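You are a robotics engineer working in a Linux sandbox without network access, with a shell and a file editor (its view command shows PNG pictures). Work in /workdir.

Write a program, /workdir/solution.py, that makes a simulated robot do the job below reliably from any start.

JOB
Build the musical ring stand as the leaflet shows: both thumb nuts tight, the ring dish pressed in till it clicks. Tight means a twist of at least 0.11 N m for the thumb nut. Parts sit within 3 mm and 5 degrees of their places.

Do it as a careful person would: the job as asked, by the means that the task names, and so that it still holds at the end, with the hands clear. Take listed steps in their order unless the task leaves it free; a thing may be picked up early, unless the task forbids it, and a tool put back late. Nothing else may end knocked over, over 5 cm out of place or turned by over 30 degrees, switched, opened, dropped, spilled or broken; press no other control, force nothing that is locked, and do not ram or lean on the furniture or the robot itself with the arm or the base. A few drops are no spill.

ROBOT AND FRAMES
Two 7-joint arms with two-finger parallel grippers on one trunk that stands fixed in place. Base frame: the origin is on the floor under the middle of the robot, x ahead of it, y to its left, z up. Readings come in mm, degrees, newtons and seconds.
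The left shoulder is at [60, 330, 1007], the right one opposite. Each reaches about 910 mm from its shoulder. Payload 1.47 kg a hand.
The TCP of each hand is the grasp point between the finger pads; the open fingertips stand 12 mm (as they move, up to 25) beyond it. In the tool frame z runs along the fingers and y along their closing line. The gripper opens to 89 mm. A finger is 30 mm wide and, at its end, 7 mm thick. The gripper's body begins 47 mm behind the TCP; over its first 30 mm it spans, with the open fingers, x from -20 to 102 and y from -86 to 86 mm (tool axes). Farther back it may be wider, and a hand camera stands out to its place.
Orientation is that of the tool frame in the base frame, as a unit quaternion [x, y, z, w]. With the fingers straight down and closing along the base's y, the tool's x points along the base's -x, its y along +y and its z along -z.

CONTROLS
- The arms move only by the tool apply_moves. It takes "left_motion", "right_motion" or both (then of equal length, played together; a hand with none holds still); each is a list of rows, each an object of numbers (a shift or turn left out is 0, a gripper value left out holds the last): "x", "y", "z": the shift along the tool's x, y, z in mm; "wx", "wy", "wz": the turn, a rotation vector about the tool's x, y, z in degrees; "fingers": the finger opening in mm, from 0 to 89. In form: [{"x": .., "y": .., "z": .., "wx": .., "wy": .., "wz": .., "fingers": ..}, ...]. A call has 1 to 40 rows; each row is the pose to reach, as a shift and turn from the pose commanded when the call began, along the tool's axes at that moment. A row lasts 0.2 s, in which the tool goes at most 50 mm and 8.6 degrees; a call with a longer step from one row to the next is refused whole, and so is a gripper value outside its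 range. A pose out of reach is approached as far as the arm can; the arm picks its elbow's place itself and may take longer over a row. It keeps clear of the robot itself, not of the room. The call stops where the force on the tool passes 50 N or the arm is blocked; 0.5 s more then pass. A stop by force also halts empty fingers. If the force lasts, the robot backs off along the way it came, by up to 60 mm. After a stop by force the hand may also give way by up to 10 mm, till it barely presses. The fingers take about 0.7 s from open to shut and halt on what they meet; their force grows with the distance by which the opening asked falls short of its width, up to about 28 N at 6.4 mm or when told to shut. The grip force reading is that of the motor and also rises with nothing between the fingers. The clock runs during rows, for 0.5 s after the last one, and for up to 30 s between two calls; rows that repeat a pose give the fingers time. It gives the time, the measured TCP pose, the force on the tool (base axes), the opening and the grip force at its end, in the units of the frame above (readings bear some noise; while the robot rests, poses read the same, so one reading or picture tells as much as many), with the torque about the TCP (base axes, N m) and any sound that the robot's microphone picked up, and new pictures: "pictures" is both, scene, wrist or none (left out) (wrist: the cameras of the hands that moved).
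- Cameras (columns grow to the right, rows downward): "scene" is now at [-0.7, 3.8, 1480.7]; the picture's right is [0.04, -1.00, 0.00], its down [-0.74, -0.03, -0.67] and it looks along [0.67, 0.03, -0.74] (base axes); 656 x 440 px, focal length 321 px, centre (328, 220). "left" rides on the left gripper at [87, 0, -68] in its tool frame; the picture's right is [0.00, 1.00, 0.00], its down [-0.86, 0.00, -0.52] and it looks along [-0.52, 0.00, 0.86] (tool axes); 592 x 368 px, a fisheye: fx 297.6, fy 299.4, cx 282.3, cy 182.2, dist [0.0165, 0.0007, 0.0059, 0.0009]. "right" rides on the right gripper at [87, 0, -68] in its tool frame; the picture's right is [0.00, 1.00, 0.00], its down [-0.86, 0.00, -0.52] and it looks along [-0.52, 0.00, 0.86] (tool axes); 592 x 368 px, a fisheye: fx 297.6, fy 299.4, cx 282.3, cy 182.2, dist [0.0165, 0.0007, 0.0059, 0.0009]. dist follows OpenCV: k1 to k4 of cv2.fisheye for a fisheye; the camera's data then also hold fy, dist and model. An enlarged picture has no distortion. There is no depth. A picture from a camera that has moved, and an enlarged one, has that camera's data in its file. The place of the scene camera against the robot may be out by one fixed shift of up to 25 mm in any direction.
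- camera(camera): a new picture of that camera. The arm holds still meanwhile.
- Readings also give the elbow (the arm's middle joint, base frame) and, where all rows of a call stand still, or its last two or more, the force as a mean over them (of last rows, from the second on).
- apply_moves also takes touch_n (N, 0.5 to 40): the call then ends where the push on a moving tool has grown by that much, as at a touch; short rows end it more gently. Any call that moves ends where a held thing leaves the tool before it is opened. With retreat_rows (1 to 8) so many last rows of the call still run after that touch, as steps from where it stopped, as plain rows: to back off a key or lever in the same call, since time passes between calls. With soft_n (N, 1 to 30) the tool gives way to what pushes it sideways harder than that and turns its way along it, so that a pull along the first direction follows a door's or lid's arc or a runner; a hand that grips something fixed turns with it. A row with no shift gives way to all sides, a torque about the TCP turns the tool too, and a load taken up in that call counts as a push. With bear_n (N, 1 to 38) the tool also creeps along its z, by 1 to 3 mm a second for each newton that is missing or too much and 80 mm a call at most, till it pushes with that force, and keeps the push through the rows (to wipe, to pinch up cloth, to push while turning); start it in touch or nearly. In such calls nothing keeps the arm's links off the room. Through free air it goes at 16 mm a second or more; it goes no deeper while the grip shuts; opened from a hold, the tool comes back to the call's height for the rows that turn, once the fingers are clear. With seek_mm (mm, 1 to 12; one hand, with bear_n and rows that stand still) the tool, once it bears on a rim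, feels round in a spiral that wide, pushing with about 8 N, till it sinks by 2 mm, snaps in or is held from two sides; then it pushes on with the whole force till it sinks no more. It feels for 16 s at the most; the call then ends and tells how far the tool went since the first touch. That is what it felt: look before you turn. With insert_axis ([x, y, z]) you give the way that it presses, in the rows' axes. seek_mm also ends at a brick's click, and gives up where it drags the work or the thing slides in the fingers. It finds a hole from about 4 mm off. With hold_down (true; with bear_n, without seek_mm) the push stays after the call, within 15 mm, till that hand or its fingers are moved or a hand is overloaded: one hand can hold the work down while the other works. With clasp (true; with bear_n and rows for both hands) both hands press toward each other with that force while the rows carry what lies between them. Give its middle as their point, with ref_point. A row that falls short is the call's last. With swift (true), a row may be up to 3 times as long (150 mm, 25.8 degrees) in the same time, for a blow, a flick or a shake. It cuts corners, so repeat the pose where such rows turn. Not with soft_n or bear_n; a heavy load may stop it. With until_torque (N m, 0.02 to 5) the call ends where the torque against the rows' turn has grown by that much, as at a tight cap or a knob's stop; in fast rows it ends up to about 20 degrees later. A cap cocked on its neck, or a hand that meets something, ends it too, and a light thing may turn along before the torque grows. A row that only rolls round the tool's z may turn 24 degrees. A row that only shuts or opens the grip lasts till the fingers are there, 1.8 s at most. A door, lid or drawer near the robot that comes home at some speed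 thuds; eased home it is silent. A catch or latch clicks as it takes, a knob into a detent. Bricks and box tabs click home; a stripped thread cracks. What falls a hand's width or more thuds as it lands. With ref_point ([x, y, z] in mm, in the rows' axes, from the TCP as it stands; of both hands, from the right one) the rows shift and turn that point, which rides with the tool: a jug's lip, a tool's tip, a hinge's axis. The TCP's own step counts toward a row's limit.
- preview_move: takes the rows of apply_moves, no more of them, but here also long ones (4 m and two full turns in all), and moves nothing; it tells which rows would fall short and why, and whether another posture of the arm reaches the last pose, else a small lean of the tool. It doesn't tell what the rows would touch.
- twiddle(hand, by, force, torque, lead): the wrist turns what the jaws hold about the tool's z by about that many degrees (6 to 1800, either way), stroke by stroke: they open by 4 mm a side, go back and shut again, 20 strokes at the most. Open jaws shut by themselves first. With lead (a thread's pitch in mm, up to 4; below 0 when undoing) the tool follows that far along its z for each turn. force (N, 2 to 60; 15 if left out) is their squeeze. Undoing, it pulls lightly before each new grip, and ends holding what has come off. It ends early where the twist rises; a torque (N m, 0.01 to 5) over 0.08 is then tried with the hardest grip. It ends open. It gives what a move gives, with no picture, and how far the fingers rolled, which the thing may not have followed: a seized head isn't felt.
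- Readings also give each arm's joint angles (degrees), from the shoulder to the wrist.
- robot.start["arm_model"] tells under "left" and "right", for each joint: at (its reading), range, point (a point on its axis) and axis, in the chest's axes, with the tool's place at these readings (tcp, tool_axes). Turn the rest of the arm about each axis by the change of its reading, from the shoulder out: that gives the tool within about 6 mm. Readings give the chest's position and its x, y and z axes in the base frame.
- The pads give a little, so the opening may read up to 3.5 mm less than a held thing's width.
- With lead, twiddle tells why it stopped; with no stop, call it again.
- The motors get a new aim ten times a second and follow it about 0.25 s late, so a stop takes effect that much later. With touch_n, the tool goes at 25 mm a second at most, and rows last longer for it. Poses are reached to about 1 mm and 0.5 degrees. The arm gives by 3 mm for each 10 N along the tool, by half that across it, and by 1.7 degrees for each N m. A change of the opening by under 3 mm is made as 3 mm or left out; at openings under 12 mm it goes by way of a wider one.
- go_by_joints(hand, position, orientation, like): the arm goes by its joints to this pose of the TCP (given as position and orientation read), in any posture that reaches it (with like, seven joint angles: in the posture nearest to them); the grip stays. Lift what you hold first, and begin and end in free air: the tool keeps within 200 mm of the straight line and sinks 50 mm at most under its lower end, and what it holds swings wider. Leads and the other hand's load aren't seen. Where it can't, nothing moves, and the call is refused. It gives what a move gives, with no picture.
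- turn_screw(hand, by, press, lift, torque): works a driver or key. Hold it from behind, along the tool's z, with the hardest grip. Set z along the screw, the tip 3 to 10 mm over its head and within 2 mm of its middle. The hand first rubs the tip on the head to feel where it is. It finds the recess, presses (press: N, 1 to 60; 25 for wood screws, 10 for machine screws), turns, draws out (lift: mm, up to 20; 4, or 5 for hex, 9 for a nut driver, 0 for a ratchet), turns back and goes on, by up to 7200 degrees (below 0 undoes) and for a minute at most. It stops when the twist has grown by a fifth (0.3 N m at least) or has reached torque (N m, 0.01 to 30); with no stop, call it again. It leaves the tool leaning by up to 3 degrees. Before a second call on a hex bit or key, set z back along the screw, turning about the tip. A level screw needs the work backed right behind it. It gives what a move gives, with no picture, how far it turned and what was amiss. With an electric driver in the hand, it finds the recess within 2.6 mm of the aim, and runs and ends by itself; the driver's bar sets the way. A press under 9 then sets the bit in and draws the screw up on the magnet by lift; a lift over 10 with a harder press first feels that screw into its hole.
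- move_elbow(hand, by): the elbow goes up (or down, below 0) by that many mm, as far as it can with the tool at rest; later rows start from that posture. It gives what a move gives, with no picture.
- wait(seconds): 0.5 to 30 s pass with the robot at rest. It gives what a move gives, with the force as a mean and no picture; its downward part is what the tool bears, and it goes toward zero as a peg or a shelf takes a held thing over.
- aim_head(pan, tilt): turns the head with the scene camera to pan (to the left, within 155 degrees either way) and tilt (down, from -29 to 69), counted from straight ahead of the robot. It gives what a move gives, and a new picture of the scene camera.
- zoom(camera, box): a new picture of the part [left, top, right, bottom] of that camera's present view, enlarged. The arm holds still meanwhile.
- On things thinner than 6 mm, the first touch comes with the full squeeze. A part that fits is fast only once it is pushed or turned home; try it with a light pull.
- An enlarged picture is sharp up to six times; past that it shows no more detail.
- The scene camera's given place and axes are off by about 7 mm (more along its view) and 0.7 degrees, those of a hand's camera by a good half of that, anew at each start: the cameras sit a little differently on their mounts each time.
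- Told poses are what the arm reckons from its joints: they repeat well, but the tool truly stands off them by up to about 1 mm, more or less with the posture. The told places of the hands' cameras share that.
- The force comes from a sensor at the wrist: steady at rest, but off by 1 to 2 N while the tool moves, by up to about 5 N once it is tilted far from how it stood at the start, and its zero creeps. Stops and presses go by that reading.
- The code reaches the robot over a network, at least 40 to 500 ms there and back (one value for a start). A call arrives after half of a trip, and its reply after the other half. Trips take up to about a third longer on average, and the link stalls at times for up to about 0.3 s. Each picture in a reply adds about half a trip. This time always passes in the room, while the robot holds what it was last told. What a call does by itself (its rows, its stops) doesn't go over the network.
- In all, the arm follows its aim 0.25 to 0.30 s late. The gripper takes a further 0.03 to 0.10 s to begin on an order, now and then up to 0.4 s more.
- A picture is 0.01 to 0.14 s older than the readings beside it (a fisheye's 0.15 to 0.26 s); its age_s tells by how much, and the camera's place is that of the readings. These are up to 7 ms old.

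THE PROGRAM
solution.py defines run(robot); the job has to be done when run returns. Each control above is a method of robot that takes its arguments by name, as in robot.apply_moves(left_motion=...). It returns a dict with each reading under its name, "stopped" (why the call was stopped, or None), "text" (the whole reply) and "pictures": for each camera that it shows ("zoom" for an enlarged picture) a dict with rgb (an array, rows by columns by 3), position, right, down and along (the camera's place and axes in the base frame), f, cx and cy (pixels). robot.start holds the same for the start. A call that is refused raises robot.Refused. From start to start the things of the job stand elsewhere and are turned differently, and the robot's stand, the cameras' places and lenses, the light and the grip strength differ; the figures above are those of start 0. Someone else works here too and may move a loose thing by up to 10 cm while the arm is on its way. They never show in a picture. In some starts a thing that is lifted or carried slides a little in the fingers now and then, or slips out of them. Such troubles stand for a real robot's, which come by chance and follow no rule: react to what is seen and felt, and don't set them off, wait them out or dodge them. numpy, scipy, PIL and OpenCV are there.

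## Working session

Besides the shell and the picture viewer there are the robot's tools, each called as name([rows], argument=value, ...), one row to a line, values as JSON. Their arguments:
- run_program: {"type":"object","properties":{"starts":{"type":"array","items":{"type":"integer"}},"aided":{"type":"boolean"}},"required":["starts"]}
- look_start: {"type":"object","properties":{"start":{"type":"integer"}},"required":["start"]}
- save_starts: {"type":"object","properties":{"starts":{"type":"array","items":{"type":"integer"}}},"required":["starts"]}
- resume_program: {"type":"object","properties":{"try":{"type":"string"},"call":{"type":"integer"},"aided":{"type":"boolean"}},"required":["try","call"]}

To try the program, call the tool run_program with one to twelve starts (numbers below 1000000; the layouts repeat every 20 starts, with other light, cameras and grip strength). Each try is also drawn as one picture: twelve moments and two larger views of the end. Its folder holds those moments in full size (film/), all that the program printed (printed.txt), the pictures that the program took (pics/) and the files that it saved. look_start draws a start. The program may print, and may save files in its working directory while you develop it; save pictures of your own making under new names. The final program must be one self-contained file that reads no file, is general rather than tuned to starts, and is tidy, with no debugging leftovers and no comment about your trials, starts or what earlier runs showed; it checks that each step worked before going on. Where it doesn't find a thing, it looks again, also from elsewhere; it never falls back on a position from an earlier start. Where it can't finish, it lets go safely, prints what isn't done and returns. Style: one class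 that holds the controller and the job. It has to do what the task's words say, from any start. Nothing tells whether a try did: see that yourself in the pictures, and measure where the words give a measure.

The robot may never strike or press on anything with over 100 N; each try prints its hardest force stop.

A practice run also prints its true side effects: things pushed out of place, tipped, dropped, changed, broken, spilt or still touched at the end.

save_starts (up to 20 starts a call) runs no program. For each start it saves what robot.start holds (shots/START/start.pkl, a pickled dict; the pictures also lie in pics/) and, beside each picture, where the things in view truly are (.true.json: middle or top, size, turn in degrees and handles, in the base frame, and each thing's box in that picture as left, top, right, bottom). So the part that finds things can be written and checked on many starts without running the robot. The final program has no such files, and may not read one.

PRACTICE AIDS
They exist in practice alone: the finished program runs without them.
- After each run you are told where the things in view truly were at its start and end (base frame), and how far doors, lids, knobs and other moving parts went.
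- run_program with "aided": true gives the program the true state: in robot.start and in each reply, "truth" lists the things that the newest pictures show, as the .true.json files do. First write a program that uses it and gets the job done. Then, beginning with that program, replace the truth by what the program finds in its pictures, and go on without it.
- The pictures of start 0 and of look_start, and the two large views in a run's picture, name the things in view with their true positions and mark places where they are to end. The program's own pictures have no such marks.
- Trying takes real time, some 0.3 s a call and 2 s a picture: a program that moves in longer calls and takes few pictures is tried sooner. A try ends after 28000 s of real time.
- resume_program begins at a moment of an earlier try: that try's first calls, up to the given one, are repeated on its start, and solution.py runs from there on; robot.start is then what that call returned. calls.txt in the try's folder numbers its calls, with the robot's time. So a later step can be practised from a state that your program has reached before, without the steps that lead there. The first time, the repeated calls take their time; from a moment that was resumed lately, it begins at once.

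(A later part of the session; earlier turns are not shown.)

run_program(starts=[125,126,127,128,130,140])

```text
start 125: the program ran to its end; ended at 1183 s after 626 calls; force stops 0; side effects: none; picture: runs/035_start125/film.png
truly, at the start (base frame, mm): wooden plinth middle [691.0, -14.0, 757.0], turned -93.0 degrees; music movement middle [582.0, -155.0, 749.0], turned 37.0 degrees; pillar middle [722.0, -149.0, 803.0], turned -84.0 degrees; pillar middle [727.0, -195.0, 803.0], turned -84.0 degrees; pillar middle [733.0, -240.0, 803.0], turned -84.0 degrees; pillar middle [738.0, -286.0, 803.0], turned -84.0 degrees; long pane middle [570.0, 266.0, 774.0], turned -87.0 degrees; long pane middle [614.0, 269.0, 774.0], turned -87.0 degrees; short pane middle [597.0, 181.0, 774.0], turned 3.0 degrees; short pane middle [600.0, 141.0, 774.0], turned 3.0 degrees; wooden cover middle [805.0, 217.0, 751.0], turned 80.0 degrees; thumb nut middle [498.0, -31.0, 750.0], turned 153.0 degrees; thumb nut middle [642.0, -330.0, 750.0], turned 60.0 degrees; ring dish middle [834.0, -167.0, 773.0], turned -116.0 degrees; pane holder middle [595.0, 223.0, 749.0], turned -87.0 degrees; pillar holder middle [735.0, -258.0, 757.0], turned -84.0 degrees
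truly, at the end (base frame, mm): wooden plinth middle [580.0, 14.0, 757.0], turned -97.0 degrees; music movement middle [581.0, 14.0, 770.0], turned 83.0 degrees; pillar middle [531.0, -38.0, 790.0], turned 173.0 degrees; pillar middle [616.0, -48.0, 789.0], turned 173.0 degrees; pillar middle [630.0, 67.0, 790.0], turned -7.0 degrees; pillar middle [545.0, 77.0, 790.0], turned -97.0 degrees; long pane middle [538.0, 19.0, 788.0], turned -97.0 degrees; long pane middle [624.0, 9.0, 788.0], turned -97.0 degrees; short pane middle [574.0, -44.0, 788.0], turned -7.0 degrees; short pane middle [588.0, 72.0, 788.0], turned -8.0 degrees; wooden cover middle [581.0, 14.0, 827.0], turned 83.0 degrees; thumb nut middle [585.0, 51.0, 778.0], turned 22.0 degrees; thumb nut middle [576.0, -22.0, 778.0], turned 64.0 degrees; ring dish middle [581.0, 14.0, 829.0], turned -71.0 degrees; pane holder middle [594.0, 223.0, 749.0], turned -87.0 degrees; pillar holder middle [735.0, -258.0, 757.0], turned -84.0 degrees
[74] movement did not come between the fingers.
[501] short pane 2 slipped out of the fingers.
[622] The ring stand is built: both nuts are tight and the dish has clicked in.

start 126: the program ran to its end; ended at 679 s after 238 calls; force stops 0; side effects: none; picture: runs/035_start126/film.png
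truly, at the start (base frame, mm): wooden plinth middle [598.0, 44.0, 757.0], turned 58.0 degrees; music movement middle [692.0, -250.0, 749.0], turned -53.0 degrees; pillar middle [595.0, -114.0, 803.0], turned -91.0 degrees; pillar middle [594.0, -160.0, 803.0], turned -91.0 degrees; pillar middle [593.0, -206.0, 803.0], turned -91.0 degrees; pillar middle [592.0, -252.0, 803.0], turned -91.0 degrees; long pane middle [422.0, 318.0, 774.0], turned -71.0 degrees; long pane middle [464.0, 332.0, 774.0], turned -71.0 degrees; short pane middle [471.0, 243.0, 774.0], turned 19.0 degrees; short pane middle [483.0, 205.0, 774.0], turned 19.0 degrees; wooden cover middle [662.0, 294.0, 751.0], turned 105.0 degrees; thumb nut middle [478.0, -247.0, 750.0], turned -24.0 degrees; thumb nut middle [799.0, -333.0, 750.0], turned -164.0 degrees; ring dish middle [416.0, -145.0, 773.0], turned -165.0 degrees; pane holder middle [457.0, 283.0, 749.0], turned -71.0 degrees; slotted step middle [448.0, 655.0, 749.0], turned -92.0 degrees
truly, at the end (base frame, mm): wooden plinth middle [556.0, 42.0, 757.0], turned -2.0 degrees; music movement middle [557.0, 43.0, 770.0], turned -2.0 degrees; pillar middle [595.0, -114.0, 803.0], turned -91.0 degrees; pillar middle [594.0, -160.0, 803.0], turned -91.0 degrees; pillar middle [593.0, -206.0, 803.0], turned -91.0 degrees; pillar middle [592.0, -252.0, 803.0], turned -91.0 degrees; long pane middle [422.0, 318.0, 774.0], turned -71.0 degrees; long pane middle [464.0, 332.0, 774.0], turned -71.0 degrees; short pane middle [471.0, 243.0, 774.0], turned 19.0 degrees; short pane middle [483.0, 205.0, 774.0], turned 19.0 degrees; wooden cover middle [662.0, 294.0, 751.0], turned 105.0 degrees; thumb nut middle [875.0, -353.0, 749.0],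 turned 33.0 degrees; thumb nut middle [800.0, -344.0, 749.0], turned -94.0 degrees; ring dish middle [416.0, -145.0, 773.0], turned -165.0 degrees; pane holder middle [457.0, 283.0, 749.0], turned -71.0 degrees; pillar holder middle [593.0, -224.0, 757.0], turned -91.0 degrees
[74] nut 1 slipped out of the fingers.
[121] nut 1 slipped out of the fingers.
[150] Trouble: found no way to handle the nut 1.
[163] Trouble: found no way to handle the nut 1.
[175] Trouble: found no way to handle the nut 1.
[187] Trouble: found no way to handle the nut 1.
[199] Trouble: found no way to handle the nut 1.
[211] Trouble: found no way to handle the nut 1.
[223] Trouble: found no way to handle the nut 1.
[235] Trouble: found no way to handle the nut 1.
[235] Giving up: too many mishaps. Not done: nut 1, nut 2, pillar 1, pillar 2, pillar 3, pillar 4, long pane 1, long pane 2, short pane 1, short pane 2, cov

start 127: the program ran to its end; ended at 1382 s after 675 calls; force stops 0; side effects: none; picture: runs/035_start127/film.png
truly, at the start (base frame, mm): wooden plinth middle [591.0, -170.0, 757.0], turned -29.0 degrees; music movement middle [837.0, -183.0, 749.0], turned -75.0 degrees; pillar middle [744.0, -129.0, 803.0], turned -86.0 degrees; pillar middle [747.0, -175.0, 803.0], turned -86.0 degrees; pillar middle [750.0, -221.0, 803.0], turned -86.0 degrees; pillar middle [752.0, -267.0, 803.0], turned -86.0 degrees; long pane middle [564.0, 208.0, 774.0], turned -93.0 degrees; long pane middle [608.0, 206.0, 774.0], turned -93.0 degrees; short pane middle [582.0, 120.0, 774.0], turned -3.0 degrees; short pane middle [580.0, 80.0, 774.0], turned -3.0 degrees; wooden cover middle [766.0, 77.0, 751.0], turned 32.0 degrees; thumb nut middle [586.0, -19.0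, 750.0], turned -34.0 degrees; thumb nut middle [595.0, -360.0, 750.0], turned 180.0 degrees; ring dish middle [749.0, -403.0, 773.0], turned -14.0 degrees; pane holder middle [584.0, 162.0, 749.0], turned -93.0 degrees
truly, at the end (base frame, mm): wooden plinth middle [554.0, -41.0, 757.0], turned 0.0 degrees; music movement middle [554.0, -41.0, 770.0], turned 0.0 degrees; pillar middle [496.0, 1.0, 789.0], turned -90.0 degrees; pillar middle [612.0, -84.0, 789.0], turned -180.0 degrees; pillar middle [496.0, -85.0, 789.0], turned 90.0 degrees; pillar middle [612.0, 2.0, 789.0], turned 91.0 degrees; long pane middle [555.0, -85.0, 788.0], turned 0.0 degrees; long pane middle [554.0, 1.0, 788.0], turned -179.0 degrees; short pane middle [497.0, -42.0, 788.0], turned 91.0 degrees; short pane middle [613.0, -42.0, 788.0], turned 91.0 degrees; wooden cover middle [554.0, -41.0, 827.0], turned 0.0 degrees; thumb nut middle [591.0, -41.0, 778.0], turned 22.0 degrees; thumb nut middle [517.0, -42.0, 778.0], turned 152.0 degrees; ring dish middle [554.0, -41.0, 829.0], turned -99.0 degrees; pane holder middle [584.0, 162.0, 749.0], turned -92.0 degrees; slotted step middle [530.0, 605.0, 749.0], turned -89.0 degrees
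[111] nut 1 did not come between the fingers.
[671] The ring stand is built: both nuts are tight and the dish has clicked in.

start 128: the program ran to its end; ended at 1358 s after 685 calls; force stops 0; side effects: none; picture: runs/035_start128/film.png
truly, at the start (base frame, mm): wooden plinth middle [673.0, 117.0, 757.0], turned 178.0 degrees; music movement middle [563.0, -85.0, 749.0], turned -71.0 degrees; pillar middle [745.0, -53.0, 803.0], turned -110.0 degrees; pillar middle [729.0, -96.0, 803.0], turned -110.0 degrees; pillar middle [714.0, -139.0, 803.0], turned -110.0 degrees; pillar middle [698.0, -183.0, 803.0], turned -110.0 degrees; long pane middle [496.0, 354.0, 774.0], turned -69.0 degrees; long pane middle [537.0, 369.0, 774.0], turned -69.0 degrees; short pane middle [547.0, 280.0, 774.0], turned 21.0 degrees; short pane middle [561.0, 242.0, 774.0], turned 21.0 degrees; wooden cover middle [756.0, 310.0, 751.0], turned 179.0 degrees; thumb nut middle [599.0, 21.0, 750.0], turned 18.0 degrees; thumb nut middle [470.0, 4.0, 750.0], turned 173.0 degrees; ring dish middle [821.0, 70.0, 760.0], turned -168.0 degrees; pane holder middle [532.0, 319.0, 749.0], turned -69.0 degrees; pillar holder middle [708.0, -156.0, 757.0], turned -110.0 degrees
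truly, at the end (base frame, mm): wooden plinth middle [530.0, 74.0, 757.0], turned -180.0 degrees; music movement middle [530.0, 74.0, 770.0], turned -180.0 degrees; pillar middle [472.0, 31.0, 789.0], turned -179.0 degrees; pillar middle [588.0, 31.0, 789.0], turned -178.0 degrees; pillar middle [472.0, 117.0, 789.0], turned -179.0 degrees; pillar middle [588.0, 117.0, 789.0], turned -180.0 degrees; long pane middle [530.0, 118.0, 788.0], turned 0.0 degrees; long pane middle [531.0, 31.0, 788.0], turned 180.0 degrees; short pane middle [472.0, 73.0, 788.0], turned 90.0 degrees; short pane middle [588.0, 74.0, 788.0], turned 90.0 degrees; wooden cover middle [530.0, 74.0, 827.0], turned -180.0 degrees; thumb nut middle [493.0, 74.0, 778.0], turned 160.0 degrees; thumb nut middle [567.0, 74.0, 778.0], turned 127.0 degrees; ring dish middle [530.0, 74.0, 829.0], turned -95.0 degrees; pane holder middle [532.0, 319.0, 749.0], turned -69.0 degrees; pillar holder middle [708.0, -156.0, 757.0], turned -110.0 degrees
[34] nut 1 did not come between the fingers.
[451] long pane 1 slipped out of the fingers.
[681] The ring stand is built: both nuts are tight and the dish has clicked in.

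start 130: the program ran to its end; ended at 1268 s after 643 calls; force stops 0; side effects: none; picture: runs/035_start130/film.png
truly, at the start (base frame, mm): wooden plinth middle [694.0, 12.0, 757.0], turned -74.0 degrees; music movement middle [595.0, -255.0, 749.0], turned 94.0 degrees; pillar middle [748.0, -168.0, 803.0], turned -92.0 degrees; pillar middle [747.0, -214.0, 803.0], turned -92.0 degrees; pillar middle [746.0, -260.0, 803.0], turned -92.0 degrees; pillar middle [744.0, -306.0, 803.0], turned -92.0 degrees; long pane middle [575.0, 292.0, 774.0], turned -113.0 degrees; long pane middle [615.0, 274.0, 774.0], turned -113.0 degrees; short pane middle [561.0, 203.0, 774.0], turned -23.0 degrees; short pane middle [545.0, 166.0, 774.0], turned -23.0 degrees; wooden cover middle [822.0, 258.0, 751.0], turned 21.0 degrees; thumb nut middle [547.0, 44.0, 750.0], turned -153.0 degrees; thumb nut middle [677.0, -124.0, 750.0], turned -72.0 degrees; ring dish middle [854.0, -313.0, 773.0], turned -152.0 degrees; pane holder middle [577.0, 242.0, 749.0], turned -113.0 degrees
truly, at the end (base frame, mm): wooden plinth middle [567.0, -16.0, 757.0], turned -89.0 degrees; music movement middle [567.0, -16.0, 770.0], turned -89.0 degrees; pillar middle [611.0, -73.0, 789.0], turned -179.0 degrees; pillar middle [525.0, -74.0, 789.0], turned -89.0 degrees; pillar middle [523.0, 42.0, 789.0], turned 1.0 degrees; pillar middle [609.0, 43.0, 789.0], turned -89.0 degrees; long pane middle [525.0, -16.0, 788.0], turned -89.0 degrees; long pane middle [611.0, -15.0, 788.0], turned -89.0 degrees; short pane middle [568.0, -74.0, 788.0], turned 0.0 degrees; short pane middle [567.0, 43.0, 788.0], turned 0.0 degrees; wooden cover middle [568.0, -16.0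, 827.0], turned 91.0 degrees; thumb nut middle [566.0, 21.0, 778.0], turned 146.0 degrees; thumb nut middle [567.0, -53.0, 778.0], turned 72.0 degrees; ring dish middle [567.0, -16.0, 829.0], turned 160.0 degrees; pane holder middle [577.0, 242.0, 749.0], turned -113.0 degrees; slotted step middle [530.0, 605.0, 749.0], turned -89.0 degrees
[208] nut 2 slipped out of the fingers.
[370] pillar 2 slipped out of the fingers.
[639] The ring stand is built: both nuts are tight and the dish has clicked in.

start 140: the program ran to its end; ended at 1338 s after 660 calls; force stops 0; side effects: none; picture: runs/035_start140/film.png
truly, at the start (base frame, mm): wooden plinth middle [706.0, 92.0, 757.0], turned 171.0 degrees; music movement middle [592.0, -237.0, 749.0], turned -149.0 degrees; pillar middle [720.0, -35.0, 803.0], turned -80.0 degrees; pillar middle [728.0, -81.0, 803.0], turned -80.0 degrees; pillar middle [736.0, -126.0, 803.0], turned -80.0 degrees; pillar middle [743.0, -171.0, 803.0], turned -80.0 degrees; long pane middle [552.0, 390.0, 774.0], turned -84.0 degrees; long pane middle [596.0, 395.0, 774.0], turned -84.0 degrees; short pane middle [583.0, 306.0, 774.0], turned 6.0 degrees; short pane middle [588.0, 266.0, 774.0], turned 6.0 degrees; wooden cover middle [742.0, 300.0, 751.0], turned -80.0 degrees; thumb nut middle [568.0, 158.0, 750.0], turned 3.0 degrees; thumb nut middle [612.0, -40.0, 750.0], turned -69.0 degrees; ring dish middle [716.0, -313.0, 773.0], turned -139.0 degrees; pane holder middle [579.0, 348.0, 749.0], turned -84.0 degrees
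truly, at the end (base frame, mm): wooden plinth middle [542.0, 7.0, 757.0], turned -178.0 degrees; music movement middle [543.0, 7.0, 770.0], turned -178.0 degrees; pillar middle [602.0, -33.0, 789.0], turned -88.0 degrees; pillar middle [486.0, -38.0, 790.0], turned -88.0 degrees; pillar middle [483.0, 48.0, 789.0], turned -88.0 degrees; pillar middle [599.0, 52.0, 789.0], turned -178.0 degrees; long pane middle [545.0, -36.0, 788.0], turned 2.0 degrees; long pane middle [542.0, 50.0, 788.0], turned -177.0 degrees; short pane middle [485.0, 5.0, 788.0], turned 92.0 degrees; short pane middle [601.0, 10.0, 788.0], turned 92.0 degrees; wooden cover middle [543.0, 7.0, 827.0], turned 2.0 degrees; thumb nut middle [505.0, 5.0, 778.0], turned 146.0 degrees; thumb nut middle [579.0, 8.0, 778.0], turned 175.0 degrees; ring dish middle [543.0, 7.0, 829.0], turned -114.0 degrees; pane holder middle [579.0, 348.0, 749.0], turned -84.0 degrees; pillar holder middle [739.0, -144.0, 757.0], turned -80.0 degrees
[522] cover did not come between the fingers.
[553] cover slipped out of the fingers.
[656] The ring stand is built: both nuts are tight and the dish has clicked in.
```

```bash
cd /workdir; ls; ls runs | tail -12; wc -l dev/p*.py; tail -60 runs/035_start126/log.txt | cut -c1-220
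```

```text
dev
log.txt
pics
runs
shots
solution.py
start0
034_start116
034_start117
034_start118
034_start119
034_start120
034_start123
035_start125
035_start126
035_start127
035_start128
035_start130
035_start140
   342 dev/p1_geo.py
   118 dev/p2_parts.py
   245 dev/p3_find.py
   301 dev/p4_arm.py
  1112 dev/p5_job.py
  2118 total
[96 234s] hunt nut 1 [ 687. -302.] True 1.23 [ 655. -378.  748.] [-0.93 -0.36  0.  ]  4s
[96 234s]   truth []
[96 234s] survey 8s [] [ 381.36 -416.  ] {'cover': [663.0, 294.0], 'pane holder': [458.0, 283.0], 'pillar holder': [594.0, -223.0], 'nut 2': [788.0, -337.0], 'dish': [463.0, -128.0], 'plinth': [557.0, 42.0], 'nut 1': [66
[96 234s] route nut 1 right pick [ 651. -384.  768.   55.   10.] place [ 700. -155.  769.   90.   -2.] w 21.1 set_down 13.7s
[98 253s]   look nut 1 True 0.80 [0.99 0.76]
[102 259s]   grip 19.4 27.6 [0.0, -0.2, -0.1] [-0.38 -0.12  0.68]
[105 264s]   gauge nut 1 1 share 0.80 mono inhand [-0.49  0.04  0.36 -0.06  2.56 -0.25]
[108 269s]   lower -1.0 [0.1, -0.5, 0.5]
[112 273s]   look nut 1 True 0.75 [1.53 0.85]
[112 273s] route nut 1 right pick [ 701. -163.  769.  -89.  -27.] place [ 700. -168.  770.   90.   50.] w 21.1 set_down 11.0s
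[115 293s]   look nut 1 True 0.77 [2.2  0.42]
[119 299s]   grip 19.4 28.2 [0.0, -0.9, 1.1] [ 0.46 -0.29 -0.44]
[121 303s]   apply_moves right {'stopped': 'stopped in row 7 (right hand): the held thing left the tool; the comma', 'heard': 'thud'} F [-0.1, -0.8, 0.1] T [0.08, -0.02, -0.01] w 0.0
Trouble: the nut 1 slipped out of the fingers.
[134 333s]   detect nut 2 True 1.16 [ 788.64 -344.4   746.94]
[143 362s] hunt nut 1 [ 704. -173.] False 0.78 [ 790. -333.  756.] [ 0.06 -0.75 -0.66]  9s
[143 362s]   truth []
[150 391s] hunt nut 1 [ 877. -353.] True 1.28 [ 875. -352.  751.] [-0.98  0.04  0.19]  4s
[150 391s]   truth []
[150 391s] survey 22s [] [ 381.36 -416.  ] {'cover': [663.0, 294.0], 'pane holder': [458.0, 283.0], 'pillar holder': [594.0, -223.0], 'dish': [463.0, -128.0], 'plinth': [557.0, 42.0], 'nut 2': [789.0, -344.0], 'nut 1': [
[150 391s] route nut 1 None
[150 391s] route nut 1 None
[150 391s] drag nut 1 [ 875. -352.  750.] () 4s
Trouble: found no way to handle the nut 1.
[163 435s] survey 4s [] [ 381.36 -416.  ] {'cover': [663.0, 294.0], 'pane holder': [458.0, 283.0], 'pillar holder': [594.0, -223.0], 'dish': [463.0, -128.0], 'plinth': [557.0, 42.0], 'nut 1': [883.0, -363.0], 'nut 2': [7
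[163 435s] route nut 1 None
[163 435s] route nut 1 None
[163 435s] drag nut 1 [ 875. -352.  750.] () 3s
Trouble: found no way to handle the nut 1.
[175 472s] survey 4s [] [ 381.36 -416.  ] {'cover': [663.0, 294.0], 'pane holder': [458.0, 283.0], 'pillar holder': [594.0, -223.0], 'dish': [463.0, -128.0], 'plinth': [557.0, 42.0], 'nut 1': [883.0, -363.0], 'nut 2': [7
[175 472s] route nut 1 None
[175 472s] route nut 1 None
[175 472s] drag nut 1 [ 875. -352.  750.] () 3s
Trouble: found no way to handle the nut 1.
[187 511s] survey 4s [] [ 381.36 -416.  ] {'cover': [663.0, 294.0], 'pane holder': [458.0, 283.0], 'pillar holder': [594.0, -223.0], 'dish': [463.0, -128.0], 'plinth': [557.0, 42.0], 'nut 1': [883.0, -363.0], 'nut 2': [7
[187 511s] route nut 1 None
[187 511s] route nut 1 None
[187 511s] drag nut 1 [ 875. -352.  750.] () 3s
Trouble: found no way to handle the nut 1.
[199 548s] survey 3s [] [ 381.36 -416.  ] {'cover': [663.0, 294.0], 'pane holder': [458.0, 283.0], 'pillar holder': [594.0, -223.0], 'dish': [463.0, -128.0], 'plinth': [557.0, 42.0], 'nut 1': [883.0, -363.0], 'nut 2': [7
[199 548s] route nut 1 None
[199 548s] route nut 1 None
[199 548s] drag nut 1 [ 875. -352.  750.] () 3s
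Trouble: found no way to handle the nut 1.
[211 587s] survey 4s [] [ 381.36 -416.  ] {'cover': [663.0, 294.0], 'pane holder': [458.0, 283.0], 'pillar holder': [594.0, -223.0], 'dish': [463.0, -128.0], 'plinth': [557.0, 42.0], 'nut 1': [883.0, -363.0], 'nut 2': [7
[211 587s] route nut 1 None
[211 587s] route nut 1 None
[211 587s] drag nut 1 [ 875. -352.  750.] () 3s
Trouble: found no way to handle the nut 1.
[223 624s] survey 4s [] [ 381.36 -416.  ] {'cover': [663.0, 294.0], 'pane holder': [458.0, 283.0], 'pillar holder': [594.0, -223.0], 'dish': [463.0, -128.0], 'plinth': [557.0, 42.0], 'nut 1': [883.0, -363.0], 'nut 2': [7
[223 624s] route nut 1 None
[223 624s] route nut 1 None
[223 624s] drag nut 1 [ 875. -352.  750.] () 3s
Trouble: found no way to handle the nut 1.
[235 662s] survey 4s [] [ 381.36 -416.  ] {'cover': [663.0, 294.0], 'pane holder': [458.0, 283.0], 'pillar holder': [594.0, -223.0], 'dish': [463.0, -128.0], 'plinth': [557.0, 42.0], 'nut 1': [883.0, -363.0], 'nut 2': [7
[235 662s] route nut 1 None
[235 662s] route nut 1 None
[235 662s] drag nut 1 [ 875. -352.  750.] () 4s
Trouble: found no way to handle the nut 1.
Giving up: too many mishaps. Not done: nut 1, nut 2, pillar 1, pillar 2, pillar 3, pillar 4, long pane 1, long pane 2, short pane 1, short pane 2, cover, dish.
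```

```bash
cd /workdir; cat dev/p5_job.py
```

```text
# The table's map and the job

CELL = 2.0
MAP_CORNER, MAP_SIZE = np.array([200.0, -800.0]), (500, 800)
COVER_HEIGHT = PLINTH_TOP + PILLAR_BODY
THREAD = 5.2
TWIST = 0.16
ATTEMPTS = 10
# For each kind of part: its places on the plinth, the yaws in which it fits, and how deep it goes in.
SEATS = {
    "movement": ([flat(0, 0, PLINTH_TOP)], SIDES, 13),
    "nut": ([flat(x, 0, PLINTH_TOP + EAR + THREAD) for x in STUDS], ROUND, 4),
    "pillar": ([flat(x, y, PLINTH_TOP - TENON) for x, y in CORNERS], (0, 90, 180, 270), TENON),
    "long pane": ([flat(0, y, PLINTH_TOP) for y in (-43, 43)], SIDES, PILLAR_BODY),
    "short pane": ([flat(x, 0, PLINTH_TOP, 90) for x in (-58, 58)], SIDES, PILLAR_BODY),
    "cover": ([flat(0, 0, COVER_HEIGHT)], SIDES, 13),
    "dish": ([flat(0, 0, PLINTH_TOP + 7.4)], range(0, 360, 15), COVER_HEIGHT + 22 - PLINTH_TOP - 7.4),
}
SURE = 0.8
LEVEL_SLACK = (3, 3, 2, 0, 0, 0.4)
# Offsets from a seat to try in turn while a part lands on the rim.
FEELING = [(0, 0), (0, 0), (0, 1.3), (0, -1.3), (1.2, 0), (-1.2, 0), (0, 2.7), (0, -2.7), (2.5, 0), (-2.5, 0)]
LARGE = ["plinth", "cover", "pane holder", "pillar holder"]
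SMALL = ["movement", "nut 1", "nut 2", "dish"]
PARTS = LOOSE + [name for slots in RACKS.values() for name in slots]
ORDER = ["movement", "nut 1", "nut 2", *RACKS["pillar holder"], *RACKS["pane holder"], "cover", "dish"]


def cells(points):
    """The cells of the height map that hold the points."""
    index = ((points[..., :2] - MAP_CORNER) / CELL).astype(int)
    return np.clip(index[..., 0], 0, MAP_SIZE[0] - 1), np.clip(index[..., 1], 0, MAP_SIZE[1] - 1)


def block(corner, other, low, high):
    """Points that fill the room between two corners on the table and two heights over it."""
    return np.mgrid[corner[0]:other[0]:5, corner[1]:other[1]:5, TABLE + low:TABLE + high + 1:5].reshape(3, -1).T


def widened(heights, margin):
    """The height map with all things grown sideways by a margin."""
    return cv2.dilate(heights, cv2.getStructuringElement(cv2.MORPH_ELLIPSE, (2 * round(margin / CELL) + 1,) * 2))


def headroom(heights, poses, points):
    """For each pose, the least height of the points over the map."""
    rooms = []
    for some in np.array_split(poses.astype(np.float32), len(poses) // 200 + 1):
        world = points.astype(np.float32) @ some[:, :3, :3].transpose(0, 2, 1) + some[:, None, :3, 3]
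        rooms.append((world[..., 2] - heights[cells(world)]).min(axis=1))
    return np.concatenate(rooms)


def arm_headroom(heights, arm, joints):
    """For each row of joint angles, the least height of the wrist and the forearm over the map."""
    elbow, wrist = np.moveaxis(forward(arm, joints)[1][:, (3, 5)], 1, 0)
    points = np.stack([wrist, 0.7 * wrist + 0.3 * elbow])
    return (points[..., 2] - 62 - widened(heights, 55)[cells(points)]).min(axis=0)


def elbow_room(heights):
    """How far each cell of the map is from the nearest thing on the table."""
    return CELL * ndimage.distance_transform_edt(heights <= TABLE)


def surface(shape):
    """Points all over a model."""
    return np.vstack([shape["edges"][::2, :3], shape["faces"][::2, :3]])


def gap_between(one, other):
    """How far two poses differ, in mm and degrees."""
    step = untwist(inv(one) @ other)
    return norm(step[:3]), norm(step[3:])


class RingStandBuilder:
    """Drives the robot and builds the stand. A step that goes wrong raises RuntimeError and is tried afresh."""

    def __init__(self, robot):
        self.robot = robot
        self.mishaps = (RuntimeError, ValueError, LookupError, robot.Refused)
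        self.state = dict(robot.start)
        chest = frame(self.state["chest position"], np.transpose(self.state["chest axes"]))
        self.arms = {hand: {"at": arm["at"], "range": np.array(arm["range"]), "point": apply(chest, arm["point"]),
                            "axis": np.array(arm["axis"]) @ chest[:3, :3].T,
                            "tool": chest @ frame(arm["tcp"], np.transpose(arm["tool_axes"]))}
                     for hand, arm in self.state["arm_model"].items()}
        self.aim = {hand: self.tool(hand) for hand in HANDS}
        self.lenses = {hand: self.state["pictures"][hand] for hand in HANDS}
        self.mounts = {hand: MOUNT for hand in HANDS}
        self.whites = {}  # how neutral grey looks to each camera
        self.levels = {hand: TABLE for hand in HANDS}  # the plinth's height as each hand reckons it
        self.table_corner = np.array([330.0, -600.0])
        self.surroundings = np.full(MAP_SIZE, TABLE, np.float32)
        self.mapped = False
        self.grasps = {kind: [dict(grasp) for grasp in grasps] for kind, grasps in GRASPS.items()}
        self.loose = {}  # poses of the plinth, the holders and the parts that are still to be built in
        self.seated = {}  # poses, on the plinth, of the parts that are built in
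        self.fast = set()  # parts that are screwed tight or clicked in
        self.lost = set()  # parts that may lie in any pose
        self.last_seen = {}
        self.held = None
        self.worker = "right"

    # Moving

    def call(self, control, **arguments):
        """Uses one of the robot's controls and keeps its readings."""
        reply = getattr(self.robot, control)(**arguments)
        self.state.update({"heard": None, **reply})
        return reply

    def tool(self, hand):
        """The tool's pose as last read."""
        return frame(self.state[hand + "_position"], Rotation.from_quat(self.state[hand + "_orientation"]).as_matrix())

    def follow(self, hand, waypoints, step=45.0, hold=0, fingers=None, **options):
        """Takes the tool through the poses. Tells whether it came to the last of them."""
        path, last = [], self.aim[hand]
        for pose in waypoints:
            change = untwist(inv(last) @ pose)
            count = int(np.ceil(max(norm(change[:3]) / step, norm(change[3:]) / 7.5, 0.01)))
            path += [last @ twist(change * (k + 1) / count) for k in range(count)]
            last = pose
        path += [last] * hold
        for first in range(0, len(path), 22):
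            steps = [untwist(inv(self.aim[hand]) @ pose) for pose in path[first:first + 22]]
            if not self.play(hand, steps, fingers, **options):
                return False
        return True

    def play(self, hand, steps, fingers=None, **options):
        """Plays rows of shifts and turns, and keeps track of the commanded pose. Tells whether all were played."""
        rows = [dict(zip(("x", "y", "z", "wx", "wy", "wz"), step.tolist())) for step in steps]
        if fingers is not None and not self.holds(hand):
            rows[0]["fingers"] = float(fingers)
        stopped = self.call("apply_moves", **{hand + "_motion": rows}, **options)["stopped"]
        goal = self.aim[hand] @ twist(steps[-1])
        shift, swing = gap_between(goal, self.tool(hand))
        arrived = not stopped and shift < 12 + 0.6 * norm(self.state[hand + "_ft_force"]) and swing < 4
        self.aim[hand] = goal if arrived else self.tool(hand)
        self.check_hold(hand)
        return arrived

    def correct_aim(self, hand, tool):
        """Draws the tracked command toward where the resting tool is, allowing for the arm's coarse steps."""
        error, coarseness = untwist(inv(self.aim[hand]) @ tool), np.repeat((0.5, 0.25), 3)
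        self.aim[hand] = self.aim[hand] @ twist(error - np.clip(error, -coarseness, coarseness) / 2)

    def roll(self, hand, angle, step=20.0, **options):
        """Turns the tool about its own z. Tells whether it turned all the way."""
        steps = np.linspace(np.zeros(6), np.r_[np.zeros(5), angle], int(abs(angle) / step) + 2)
        return self.play(hand, [*steps[1:], steps[-1]], **options)

    def grip(self, hand, opening):
        self.call("apply_moves", **{hand + "_motion": [{"fingers": float(min(opening, 89))}]})

    def holds(self, hand):
        return bool(self.held) and self.held["hand"] == hand

    def check_hold(self, hand):
        """Breaks off the step if the hand has lost its part."""
        if self.holds(hand) and (self.state[hand + "_opening"] + 1 < 0.5 * self.held["width"]
                                 or "left the tool" in str(self.state["stopped"])):
            self.lose(self.held["name"], "slipped out of the fingers")

    def lose(self, name, reason):
        """Gives a part up for lost near its last known place, and breaks off the step."""
        self.last_seen[name] = self.parts()[name]
        if name != "plinth" and name not in self.fast:
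            self.lost.add(name)
            self.seated.pop(name, None)
            self.loose.pop(name, None)
        if self.held and self.held["name"] == name:
            self.held = None
        raise RuntimeError(f"the {name} {reason}")

    def swing_to(self, hand, pose):
        """Goes to a pose by the joints, into a posture that leaves them room."""
        joints = solve(self.arms[hand], pose[None])[0][0]
        self.call("go_by_joints", hand=hand, position=pose[:3, 3].tolist(), like=joints.tolist(),
                  orientation=Rotation.from_matrix(pose[:3, :3]).as_quat().tolist())
        self.aim[hand] = pose if gap_between(pose, self.tool(hand))[0] < 4 else self.tool(hand)
        self.check_hold(hand)

    def way_to(self, hand, goal, opening):
        """Poses that lead over all that is in the way: as straight as the arm can, turning as its joints would."""
        arm, start = self.arms[hand], self.aim[hand]
        now, end = np.array(self.state[hand + "_joint angles"]), solve(arm, goal[None])[0][0]
        shares = np.linspace(0, 1, 41)[:, None]
        swung = forward(arm, now + shares * (end - now))[0]
        swung[0], swung[-1] = start, goal
        straight = start[:3, 3] + shares * (goal[:3, 3] - start[:3, 3])
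        points = [hand_shape(opening)["points"]]
        if self.holds(hand):
            points.append(apply(self.held["pose"], surface(model(self.held["name"]))))
        heights, ways = np.maximum(widened(self.height_map(foreign=False), 20), self.surroundings), []
        for bend in (0, 0.5, 1):
            path = swung.copy()
            path[:, :3, 3] = straight + bend * (swung[:, :3, 3] - straight)
            joints, strain = solve(arm, path)
            lacking = np.maximum(12 - headroom(heights, path, np.vstack(points)),
                                 -arm_headroom(self.height_map(), arm, joints) * np.isfinite(strain))
            path[:, 2, 3] = np.maximum(path[:, 2, 3], (path[:, 2, 3] + lacking)[lacking > 0].max(initial=0))
            ways.append((np.isinf(solve(arm, path)[1]).sum(), bend, path))
            if ways[-1][0] == 0:
                break
        count = np.clip(np.ceil(max(norm(goal[:3, 3] - start[:3, 3]) / 42, np.abs(end - now).max() / 12)), 2, 40)
        return list(min(ways)[2][np.linspace(0, 40, int(count) + 1).round().astype(int)])

    def travel(self, hand, goal, fingers=None):
        """Takes the tool over all that is in the way to a pose, by the joints if it gets stuck."""
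        way = self.way_to(hand, goal, round(max(fingers or 0, self.state[hand + "_opening"])))
        if not self.follow(hand, [way[0], *way, way[-1], goal], hold=2, fingers=fingers):
            self.follow(hand, [raised(self.aim[hand], max(0, TABLE + 260 - self.aim[hand][2, 3]))])
            self.swing_to(hand, raised(goal, max(0, TABLE + 200 - goal[2, 3])))
            if not self.follow(hand, [goal], hold=2, fingers=fingers):
                raise RuntimeError(f"the {hand} hand could not get to its place")

    def park(self, hand, swivel=0):
        """Takes a hand out of the other's way, to where it can watch."""
        pose = lookout(hand, swivel)
        if gap_between(self.aim[hand], pose)[0] > 5:
            self.travel(hand, pose, fingers=89)
        if self.is_contorted(hand):
            with contextlib.suppress(self.robot.Refused):
                self.swing_to(hand, pose)

    def watch(self, hand, name, pose):
        """Parks a hand so that its camera sees a part at a pose well: a pane not edge-on."""
        def breadth(swivel):
            sight = apply(inv(pose) @ lookout(hand, swivel), MOUNT[:3, 3])
            return min(0.4, abs(sight[1]) / norm(sight))

        self.park(hand, max((0, -25, 35), key=breadth) if "pane" in name else 0)

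    def is_contorted(self, hand):
        """Whether the upper arm has rolled so far that the joints may run into their limits."""
        return abs(self.state[hand + "_joint angles"][2]) > 70

    def hover(self, hand, name, tool, opening):
        """Brings a hand, alone over the work, to where it waits before going to a part, and measures that anew."""
        self.park(other_hand(hand))
        if self.is_contorted(hand):
            self.park(hand)
        self.travel(hand, hovering(tool), fingers=min(89, opening))
        self.look(hand, name)

    # Seeing

    def parts(self):
        """The pose of each part whose place is known."""
        poses = {**self.loose, **{name: self.loose["plinth"] @ seat for name, seat in self.seated.items()
                                  if "plinth" in self.loose}}
        if self.held:
            poses[self.held["name"]] = self.aim[self.held["hand"]] @ self.held["pose"]
        return poses

    def looks_of(self, name):
        """A part's model; that of the plinth takes in all that is built onto it."""
        if name != "plinth" or not self.seated:
            return model(name)
        pieces = [(model(name), np.eye(4))] + [(model(other), seat) for other, seat in self.seated.items()]
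        return {**model(name), **joined(pieces), "twins": np.eye(4)[None], "sketches": {}}

    def picture(self, hand, points, margin, least=0.0):
        """An enlarged picture of the points from a hand's camera, with a margin and a least width in mm."""
        lens = self.lenses[hand]
        local = apply(inv(self.aim[hand] @ self.mounts[hand]), points)
        aside = norm(local[:, :2], axis=1)
        pixels = local[:, :2] * (lens["f"] * np.arctan2(aside, local[:, 2]) / np.maximum(aside, 1e-6))[:, None]
        middle = (pixels.max(axis=0) + pixels.min(axis=0)) / 2 + (lens["cx"], lens["cy"])
        size = np.array(lens["rgb"].shape[1::-1])
        scale = lens["f"] / norm(local, axis=1).mean()
        half = np.clip(max(np.ptp(pixels, axis=0).max() / 2 + margin * scale, least * scale / 2), 45, 160)
        middle = np.clip(middle, (half, 30), size - (half, 30))
        tall = min(half, middle[1], size[1] - middle[1])
        box = np.r_[middle - (half, tall), middle + (half, tall)].round().astype(int).tolist()
        shot = self.call("zoom", camera=hand, box=box)["pictures"]["zoom"]
        told = Rotation.from_matrix(np.transpose([shot["right"], shot["down"], shot["along"]])).as_matrix()
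        tool = frame(shot["position"], told) @ inv(MOUNT)
        self.correct_aim(hand, tool)
        image = cv2.GaussianBlur(shot["rgb"].astype(np.float32), (0, 0), 0.8)
        grain = np.float32(np.clip(np.median(np.hypot(*norm(gradients(image), axis=3))), 0.8, 2.5))
< truncated lines 288-843 >
..., 2)).reshape(2, -1).all(axis=0)
        room = elbow_room(self.bounded(heights))[cells(points + shifts[:, None, :3, 3])].min(axis=1)
        merits = np.minimum(room, 60) - np.abs(norm(shifts[:, :3, 3], axis=1) - 30) / 8
        merits[slides] += 45 * graspable
        return np.where(slides, merits, -np.inf)

    def way_to_drag(self, name):
        """The hand, its pose with shut fingertips on a part, and the best shift that it can give the part."""
        heights, points = self.height_map(name), apply(self.loose[name], surface(model(name)))
        ways, lengths = range(0, 360, 15), range(0, 181, 10)
        shifts = np.array([frame(turn(Z, way) @ X * length) for way in ways for length in lengths])
        merits, shape = self.drag_merits(name, shifts), hand_shape(0)
        fine, coarse, options = widened(heights, 2), widened(heights, 7), []
        for aside, yaw, tilt in itertools.product(grid(15 * ("pane" in name), 15), ROUND, (0, 20)):
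            spot = points.mean(axis=0) + aside
            under = points[norm((points - spot)[:, :2], axis=1) < 10]
            if len(under):
                tool = tips_on(np.r_[spot[:2], under[:, 2].max()], downward(yaw, tilt))
                free = (np.isfinite(merits) & (headroom(fine, shifts @ tool, shape["fine"][::2]) > 0.5)
                        & (headroom(coarse, shifts @ tool, shape["coarse"][::2]) > 8))
                free = np.logical_and.accumulate(free.reshape(len(ways), -1), axis=1) & (np.array(lengths) > 0)
                scores = np.where(free.ravel(), merits, -np.inf)
                options.append((scores.max() - norm(aside) / 3 - tilt / 4, tool, shifts[scores.argmax()]))
        best = (-np.inf,)
        for (score, tool, shift), hand in itertools.product(options, HANDS):
            if score > best[0]:
                joints, strain = solve(self.arms[hand], np.array([tool, shift @ tool, hovering(tool)]))
                if arm_headroom(heights, self.arms[hand], joints).min() > 0:
                    best = max(best, (score - 10 * strain.max(), hand, tool, shift), key=lambda option: option[0])
        return best[1:]

    def drag(self, name):
        """Slides a part that can't be grasped into the open, under the fingertips. Tells whether there was a way."""
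        planned, way = self.loose[name], self.way_to_drag(name)
        if not way:
            return False
        hand, tool, shift = way
        self.hover(hand, name, tool, 40)
        tool = frame(apply(self.loose[name], model(name)["middle"]) - apply(planned, model(name)["middle"])) @ tool
        self.follow(hand, [raised(tool, 30)], hold=2, fingers=0)
        if self.lower(hand, tool) < 8:
            self.follow(hand, [self.aim[hand]], hold=3, bear_n=7)
            self.follow(hand, [shift @ self.aim[hand]], step=4, hold=2, bear_n=7)
        self.aim[hand] = self.tool(hand)
        self.follow(hand, [raised(self.aim[hand], 50)], step=15)
        self.last_seen[name] = shift @ self.loose.pop(name)
        self.lost.add(name)
        if not self.hunt(name, apply(self.last_seen[name], model(name)["middle"])):
            raise RuntimeError(f"the {name} is not to be seen")
        return True

    # The job

    def reach_to(self, poses):
        """How far poses lie from the farther shoulder."""
        return np.max([norm(poses[..., :2, 3] - arm["point"][0][:2], axis=-1) for arm in self.arms.values()], axis=0)

    def place_plinth(self):
        """Brings the plinth to where both arms have room to work on it, after clearing small parts from there."""
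        self.put_back()
        now = self.loose["plinth"]
        small = [name for name in SMALL if name in self.loose]
        goals = np.array([now] + [flat(x, y, TABLE, heading(now) + yaw) for yaw in range(-90, 90, 15)
                                  for x in range(400, 700, 12) for y in range(-150, 151, 12)])
        base = np.mgrid[-75:76:6, -60:61:6, :1].reshape(3, -1).T
        footprints = goals[:, None, :2, 3] + base[:, :2] @ goals[:, :2, :2].transpose(0, 2, 1)
        margins = (footprints - self.table_corner).min(axis=(1, 2))
        fixed = self.height_map("plinth", *small)
        free = (margins > 12) & (headroom(widened(fixed, 14), goals, base) > -1)
        free[0] = is_resting(model("plinth"), now)
        goals, margins, reach = goals[free], margins[free], self.reach_to(goals[free])
        blocking = {name: headroom(widened(self.height_map(*(set(self.loose) - {name})), 36), goals, base) < -1
                    for name in small}
        stays = (goals == now).all(axis=(1, 2))
        costs = (0.3 * np.maximum(reach, 585) + np.maximum(reach, 620) - 0.3 * np.minimum(margins, 100) - 20 * stays
                 + 0.03 * norm(goals[:, :2, 3] - now[:2, 3], axis=1) - 8 * goals[:, :3, 0] @ now[:3, 0]
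                 + sum(blocked * ~stays * (5 if "nut" in name else 25) for name, blocked in blocking.items())
                 + sum(7 * (headroom(widened(fixed, gap), goals, base) < -1) for gap in (25, 40, 60)))
        best = costs.argmin()
        if stays[best]:
            return
        reserved = apply(goals[best], box(-100, 100, -85, 85, 0, 0))
        for name in small:
            if blocking[name][best]:
                self.put_aside(name, reserved)
        self.set_down(self.bring("plinth", goals[best][None], rise=60))

    def open_seats(self, name):
        """The places in the plinth's frame where a part may still go, in each of its turns."""
        seats, yaws, _ = SEATS[kind_of(name)]
        taken = [pose[:2, 3] for other, pose in self.seated.items() if kind_of(other) == kind_of(name)]
        return np.array([seat @ flat(0, 0, 0, yaw) for seat in seats for yaw in yaws
                         if all(norm(seat[:2, 3] - spot) > 10 for spot in taken)])

    def tool_at(self, seat):
        """The pose of the tool that puts the held part on a seat."""
        return self.loose["plinth"] @ seat @ inv(self.held["pose"])

    def line_up(self, seat, height):
        """Brings the held part to a height straight over its seat, going by both hands' cameras."""
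        hand = self.held["hand"]
        for _ in range(4):
            if not self.gauge_held(*self.stereo(hand, self.held["name"])):
                raise RuntimeError(f"the {self.held['name']} does not sit in the fingers as it should")
            goal = raised(self.tool_at(seat), height)
            shift, swing = gap_between(self.aim[hand], goal)
            level = raised(goal, max(0, self.aim[hand][2, 3] - goal[2, 3]))
            self.follow(hand, [level, level, goal], step=25, hold=2)
            if shift < 2 and swing < 1.5:
                return
        raise RuntimeError(f"the {self.held['name']} does not come to rest over its place")

    def build_in(self, name):
        """Puts a part in its place, makes it fast if it is a nut or the dish, and checks how it sits."""
        if name in self.seated:
            for hand in HANDS:
                self.park(hand)
        else:
            self.seated[name], self.worker = self.put_in(name), self.held["hand"]
            self.let_go(self.worker, self.held["width"])
        if name not in self.fast and kind_of(name) in ("nut", "dish"):
            (self.press_home if name == "dish" else self.screw_down)(self.worker, name)
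            self.fast.add(name)
            self.let_go(self.worker, 21)
        self.inspect(self.worker, name)

    def put_in(self, name):
        """Takes a part to a seat and lowers it into that, a little to the side after each landing on a rim."""
        if kind_of(name) == "nut" and name in self.loose and self.loose[name][2, 2] < -0.7:
            self.topple(name)
        entry, plinth = SEATS[kind_of(name)][2], self.loose["plinth"]
        seat = inv(plinth) @ self.bring(name, plinth @ self.open_seats(name), rise=entry + 25)
        hand = self.held["hand"]
        self.watch(other_hand(hand), name, plinth @ seat)
        self.travel(hand, raised(self.tool_at(seat), self.looks_of("plinth")["corners"][:, 2].max() + 12 - seat[2, 3]))
        for offset in FEELING:
            beside = frame(np.r_[offset, 0] @ plinth[:3, :3]) @ seat
            self.line_up(beside, entry + 4)
            goal = self.tool_at(beside)
            if self.lower(hand, goal, 8) < (6 if name == "dish" else min(3, 0.6 * entry)):
                return seat
            self.follow(hand, [raised(self.aim[hand], goal[2, 3] + entry + 4 - self.aim[hand][2, 3])], step=10, hold=2)
        raise RuntimeError(f"the {name} does not go in")

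    def over(self, hand, name, height, opening):
        """The pose of an upright tool, turned as it is now, with its fingertips at a height of a part's axis."""
        position = apply(self.parts()[name], (height + fingertip(opening)) * Z)
        return frame(position, downward(heading(self.aim[hand]) + 180))

    def press_home(self, hand, name):
        """Presses on the dish at both sides of its cone, a little harder each time, till it clicks."""
        self.park(hand)
        self.travel(hand, self.over(hand, name, 135, 27), fingers=27)
        self.inspect(hand, name)
        self.follow(hand, [self.over(hand, name, 128, 27)], hold=2)
        idle = self.state[hand + "_ft_force"][2]
        if self.lower(hand, self.over(hand, name, 79, 27), 5) > 5:
            raise RuntimeError("the fingers do not get down to the dish")
        for _ in range(14):
            self.follow(hand, [raised(self.aim[hand], -2)], hold=1)
            if any(sound in str(self.state["heard"]) for sound in ("snap", "click")):
                return self.follow(hand, [self.over(hand, name, 100, 27)], step=6)
            if self.state[hand + "_ft_force"][2] - idle > 34:
                break
        raise RuntimeError("the dish does not click")

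    def regrip_nut(self, hand, name):
        """Opens the fingers, winds the wrist back, measures the nut and takes it again. Gives the idle twist."""
        arm = self.arms[hand]
        self.grip(hand, 21 + GAPE)
        self.roll(hand, -135 - self.state[hand + "_joint angles"][6] * (arm["axis"][6] @ arm["tool"][:3, 2]))
        view = self.look(hand, "plinth", 8)
        pose, share = fit(model(name), self.parts()[name], [self.screened(view, name)], (0, 0, 2, 0, 0, 0), 2)
        if share < 0.3:
            self.lose(name, "is not on its stud")
        self.seated[name] = inv(self.loose["plinth"]) @ pose
        self.follow(hand, [self.over(hand, name, 19, 21)], step=10, hold=3)
        idle = self.state[hand + "_ft_torque"][2]
        self.grip(hand, 0)
        return idle

    def screw_down(self, hand, name):
        """Runs a nut down its stud and tightens it, pressing all the while so that the plinth can't turn along."""
        self.travel(hand, self.over(hand, name, 40, 21), fingers=21 + GAPE)
        for _ in range(24):
            self.regrip_nut(hand, name)
            self.follow(hand, [raised(self.aim[hand], -1.7)])
            if not self.roll(hand, 270, 15, until_torque=0.09) and self.seated[name][2, 3] < PLINTH_TOP + EAR + 1.6:
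                if self.tighten(hand, self.regrip_nut(hand, name)):
                    return
        raise RuntimeError(f"the {name} does not get tight")

    def tighten(self, hand, idle):
        """Turns the gripped nut by small steps. Tells whether it took the twist that makes it tight."""
        self.follow(hand, [raised(self.aim[hand], -2.3)], hold=1)
        peak = 0.0
        for _ in range(30):
            self.roll(hand, 2)
            now = self.state[hand + "_ft_torque"][2] - idle
            peak = max(peak, now)
            if now >= TWIST or now < peak - 0.03 > 0.1:
                return True
        return False

    def inspect(self, hand, name):
        """Checks that a part shows in its place, and not clearly better somewhere near it."""
        views = self.stereo(hand, name)[1]
        seat = self.parts()[name]
        in_place = fit(model(name), seat, views, np.full(6, 0.5), 1.2)[1]
        pose, share = fit(model(name), seat, views, (2, 2, 3, 2, 2, 2), 3)
        shift, swing = gap_between(*(place @ frame(model(name)["middle"]) for place in (seat, pose)))
        is_off = shift > (5.5 if name == "dish" else 2.8) or swing > 4.5
        if max(share, in_place) < 0.4 or share > in_place + 0.13 and is_off:
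            self.lose(name, "does not sit in its place")

    def get_ready(self):
        """Turns the hands so that their fingers show against the table, and calibrates the cameras."""
        for hand in ("right", "left"):
            self.swing_to(hand, camera_over(600, 220 * HANDS[hand], 420, 50))
        for hand, side in HANDS.items():
            for x, y in ((600, 220), (650, 300), (560, 150), (650, 150)):
                self.follow(hand, [camera_over(x, y * side, 420, 50)], hold=2)
                if self.calibrate(hand):
                    break
            else:
                raise RuntimeError(f"the {hand} camera does not show its fingers")

    def lift_hands(self):
        """Raises both hands clear of the work, with nothing in them but a part that was picked up."""
        for hand in HANDS:
            if not self.holds(hand) and self.state[hand + "_opening"] < 89 - GAPE:
                self.grip(hand, self.state[hand + "_opening"] + GAPE)
            self.follow(hand, [raised(self.aim[hand], max(0, TABLE + 200 - self.aim[hand][2, 3]))], step=20)

    def persist(self, step, *arguments):
        """Does a step. After a mishap it looks over the table anew, each time from elsewhere, and tries again."""
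        for attempt in range(ATTEMPTS):
            try:
                if attempt:
                    self.lift_hands()
                if attempt % 2 == 0:
                    self.put_back()
                if not self.held and (attempt or not self.loose):
                    self.survey(turn(Z, 140 * attempt) @ X * 40 * min(attempt, 1))
                return step(*arguments)
            except self.mishaps as mishap:
                print(f"Trouble: {mishap}.")
        raise RuntimeError("too many mishaps")

    def stand_clear(self):
        """Puts down what is still held and takes both hands away."""
        for step in (self.lift_hands, self.put_back, *(functools.partial(self.park, hand) for hand in HANDS)):
            try:
                step()
            except self.mishaps as mishap:
                print(f"Trouble: {mishap}.")

    def build(self):
        """Does the whole job in the leaflet's order, and says how it ended."""
        remaining = list(ORDER)
        try:
            self.get_ready()
            self.persist(self.place_plinth)
            while remaining:
                self.persist(self.build_in, remaining[0])
                remaining.pop(0)
            print("The ring stand is built: both nuts are tight and the dish has clicked in.")
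        except self.mishaps as mishap:
            print(f"Giving up: {mishap}. Not done: {', '.join(remaining)}.")
        self.stand_clear()
```

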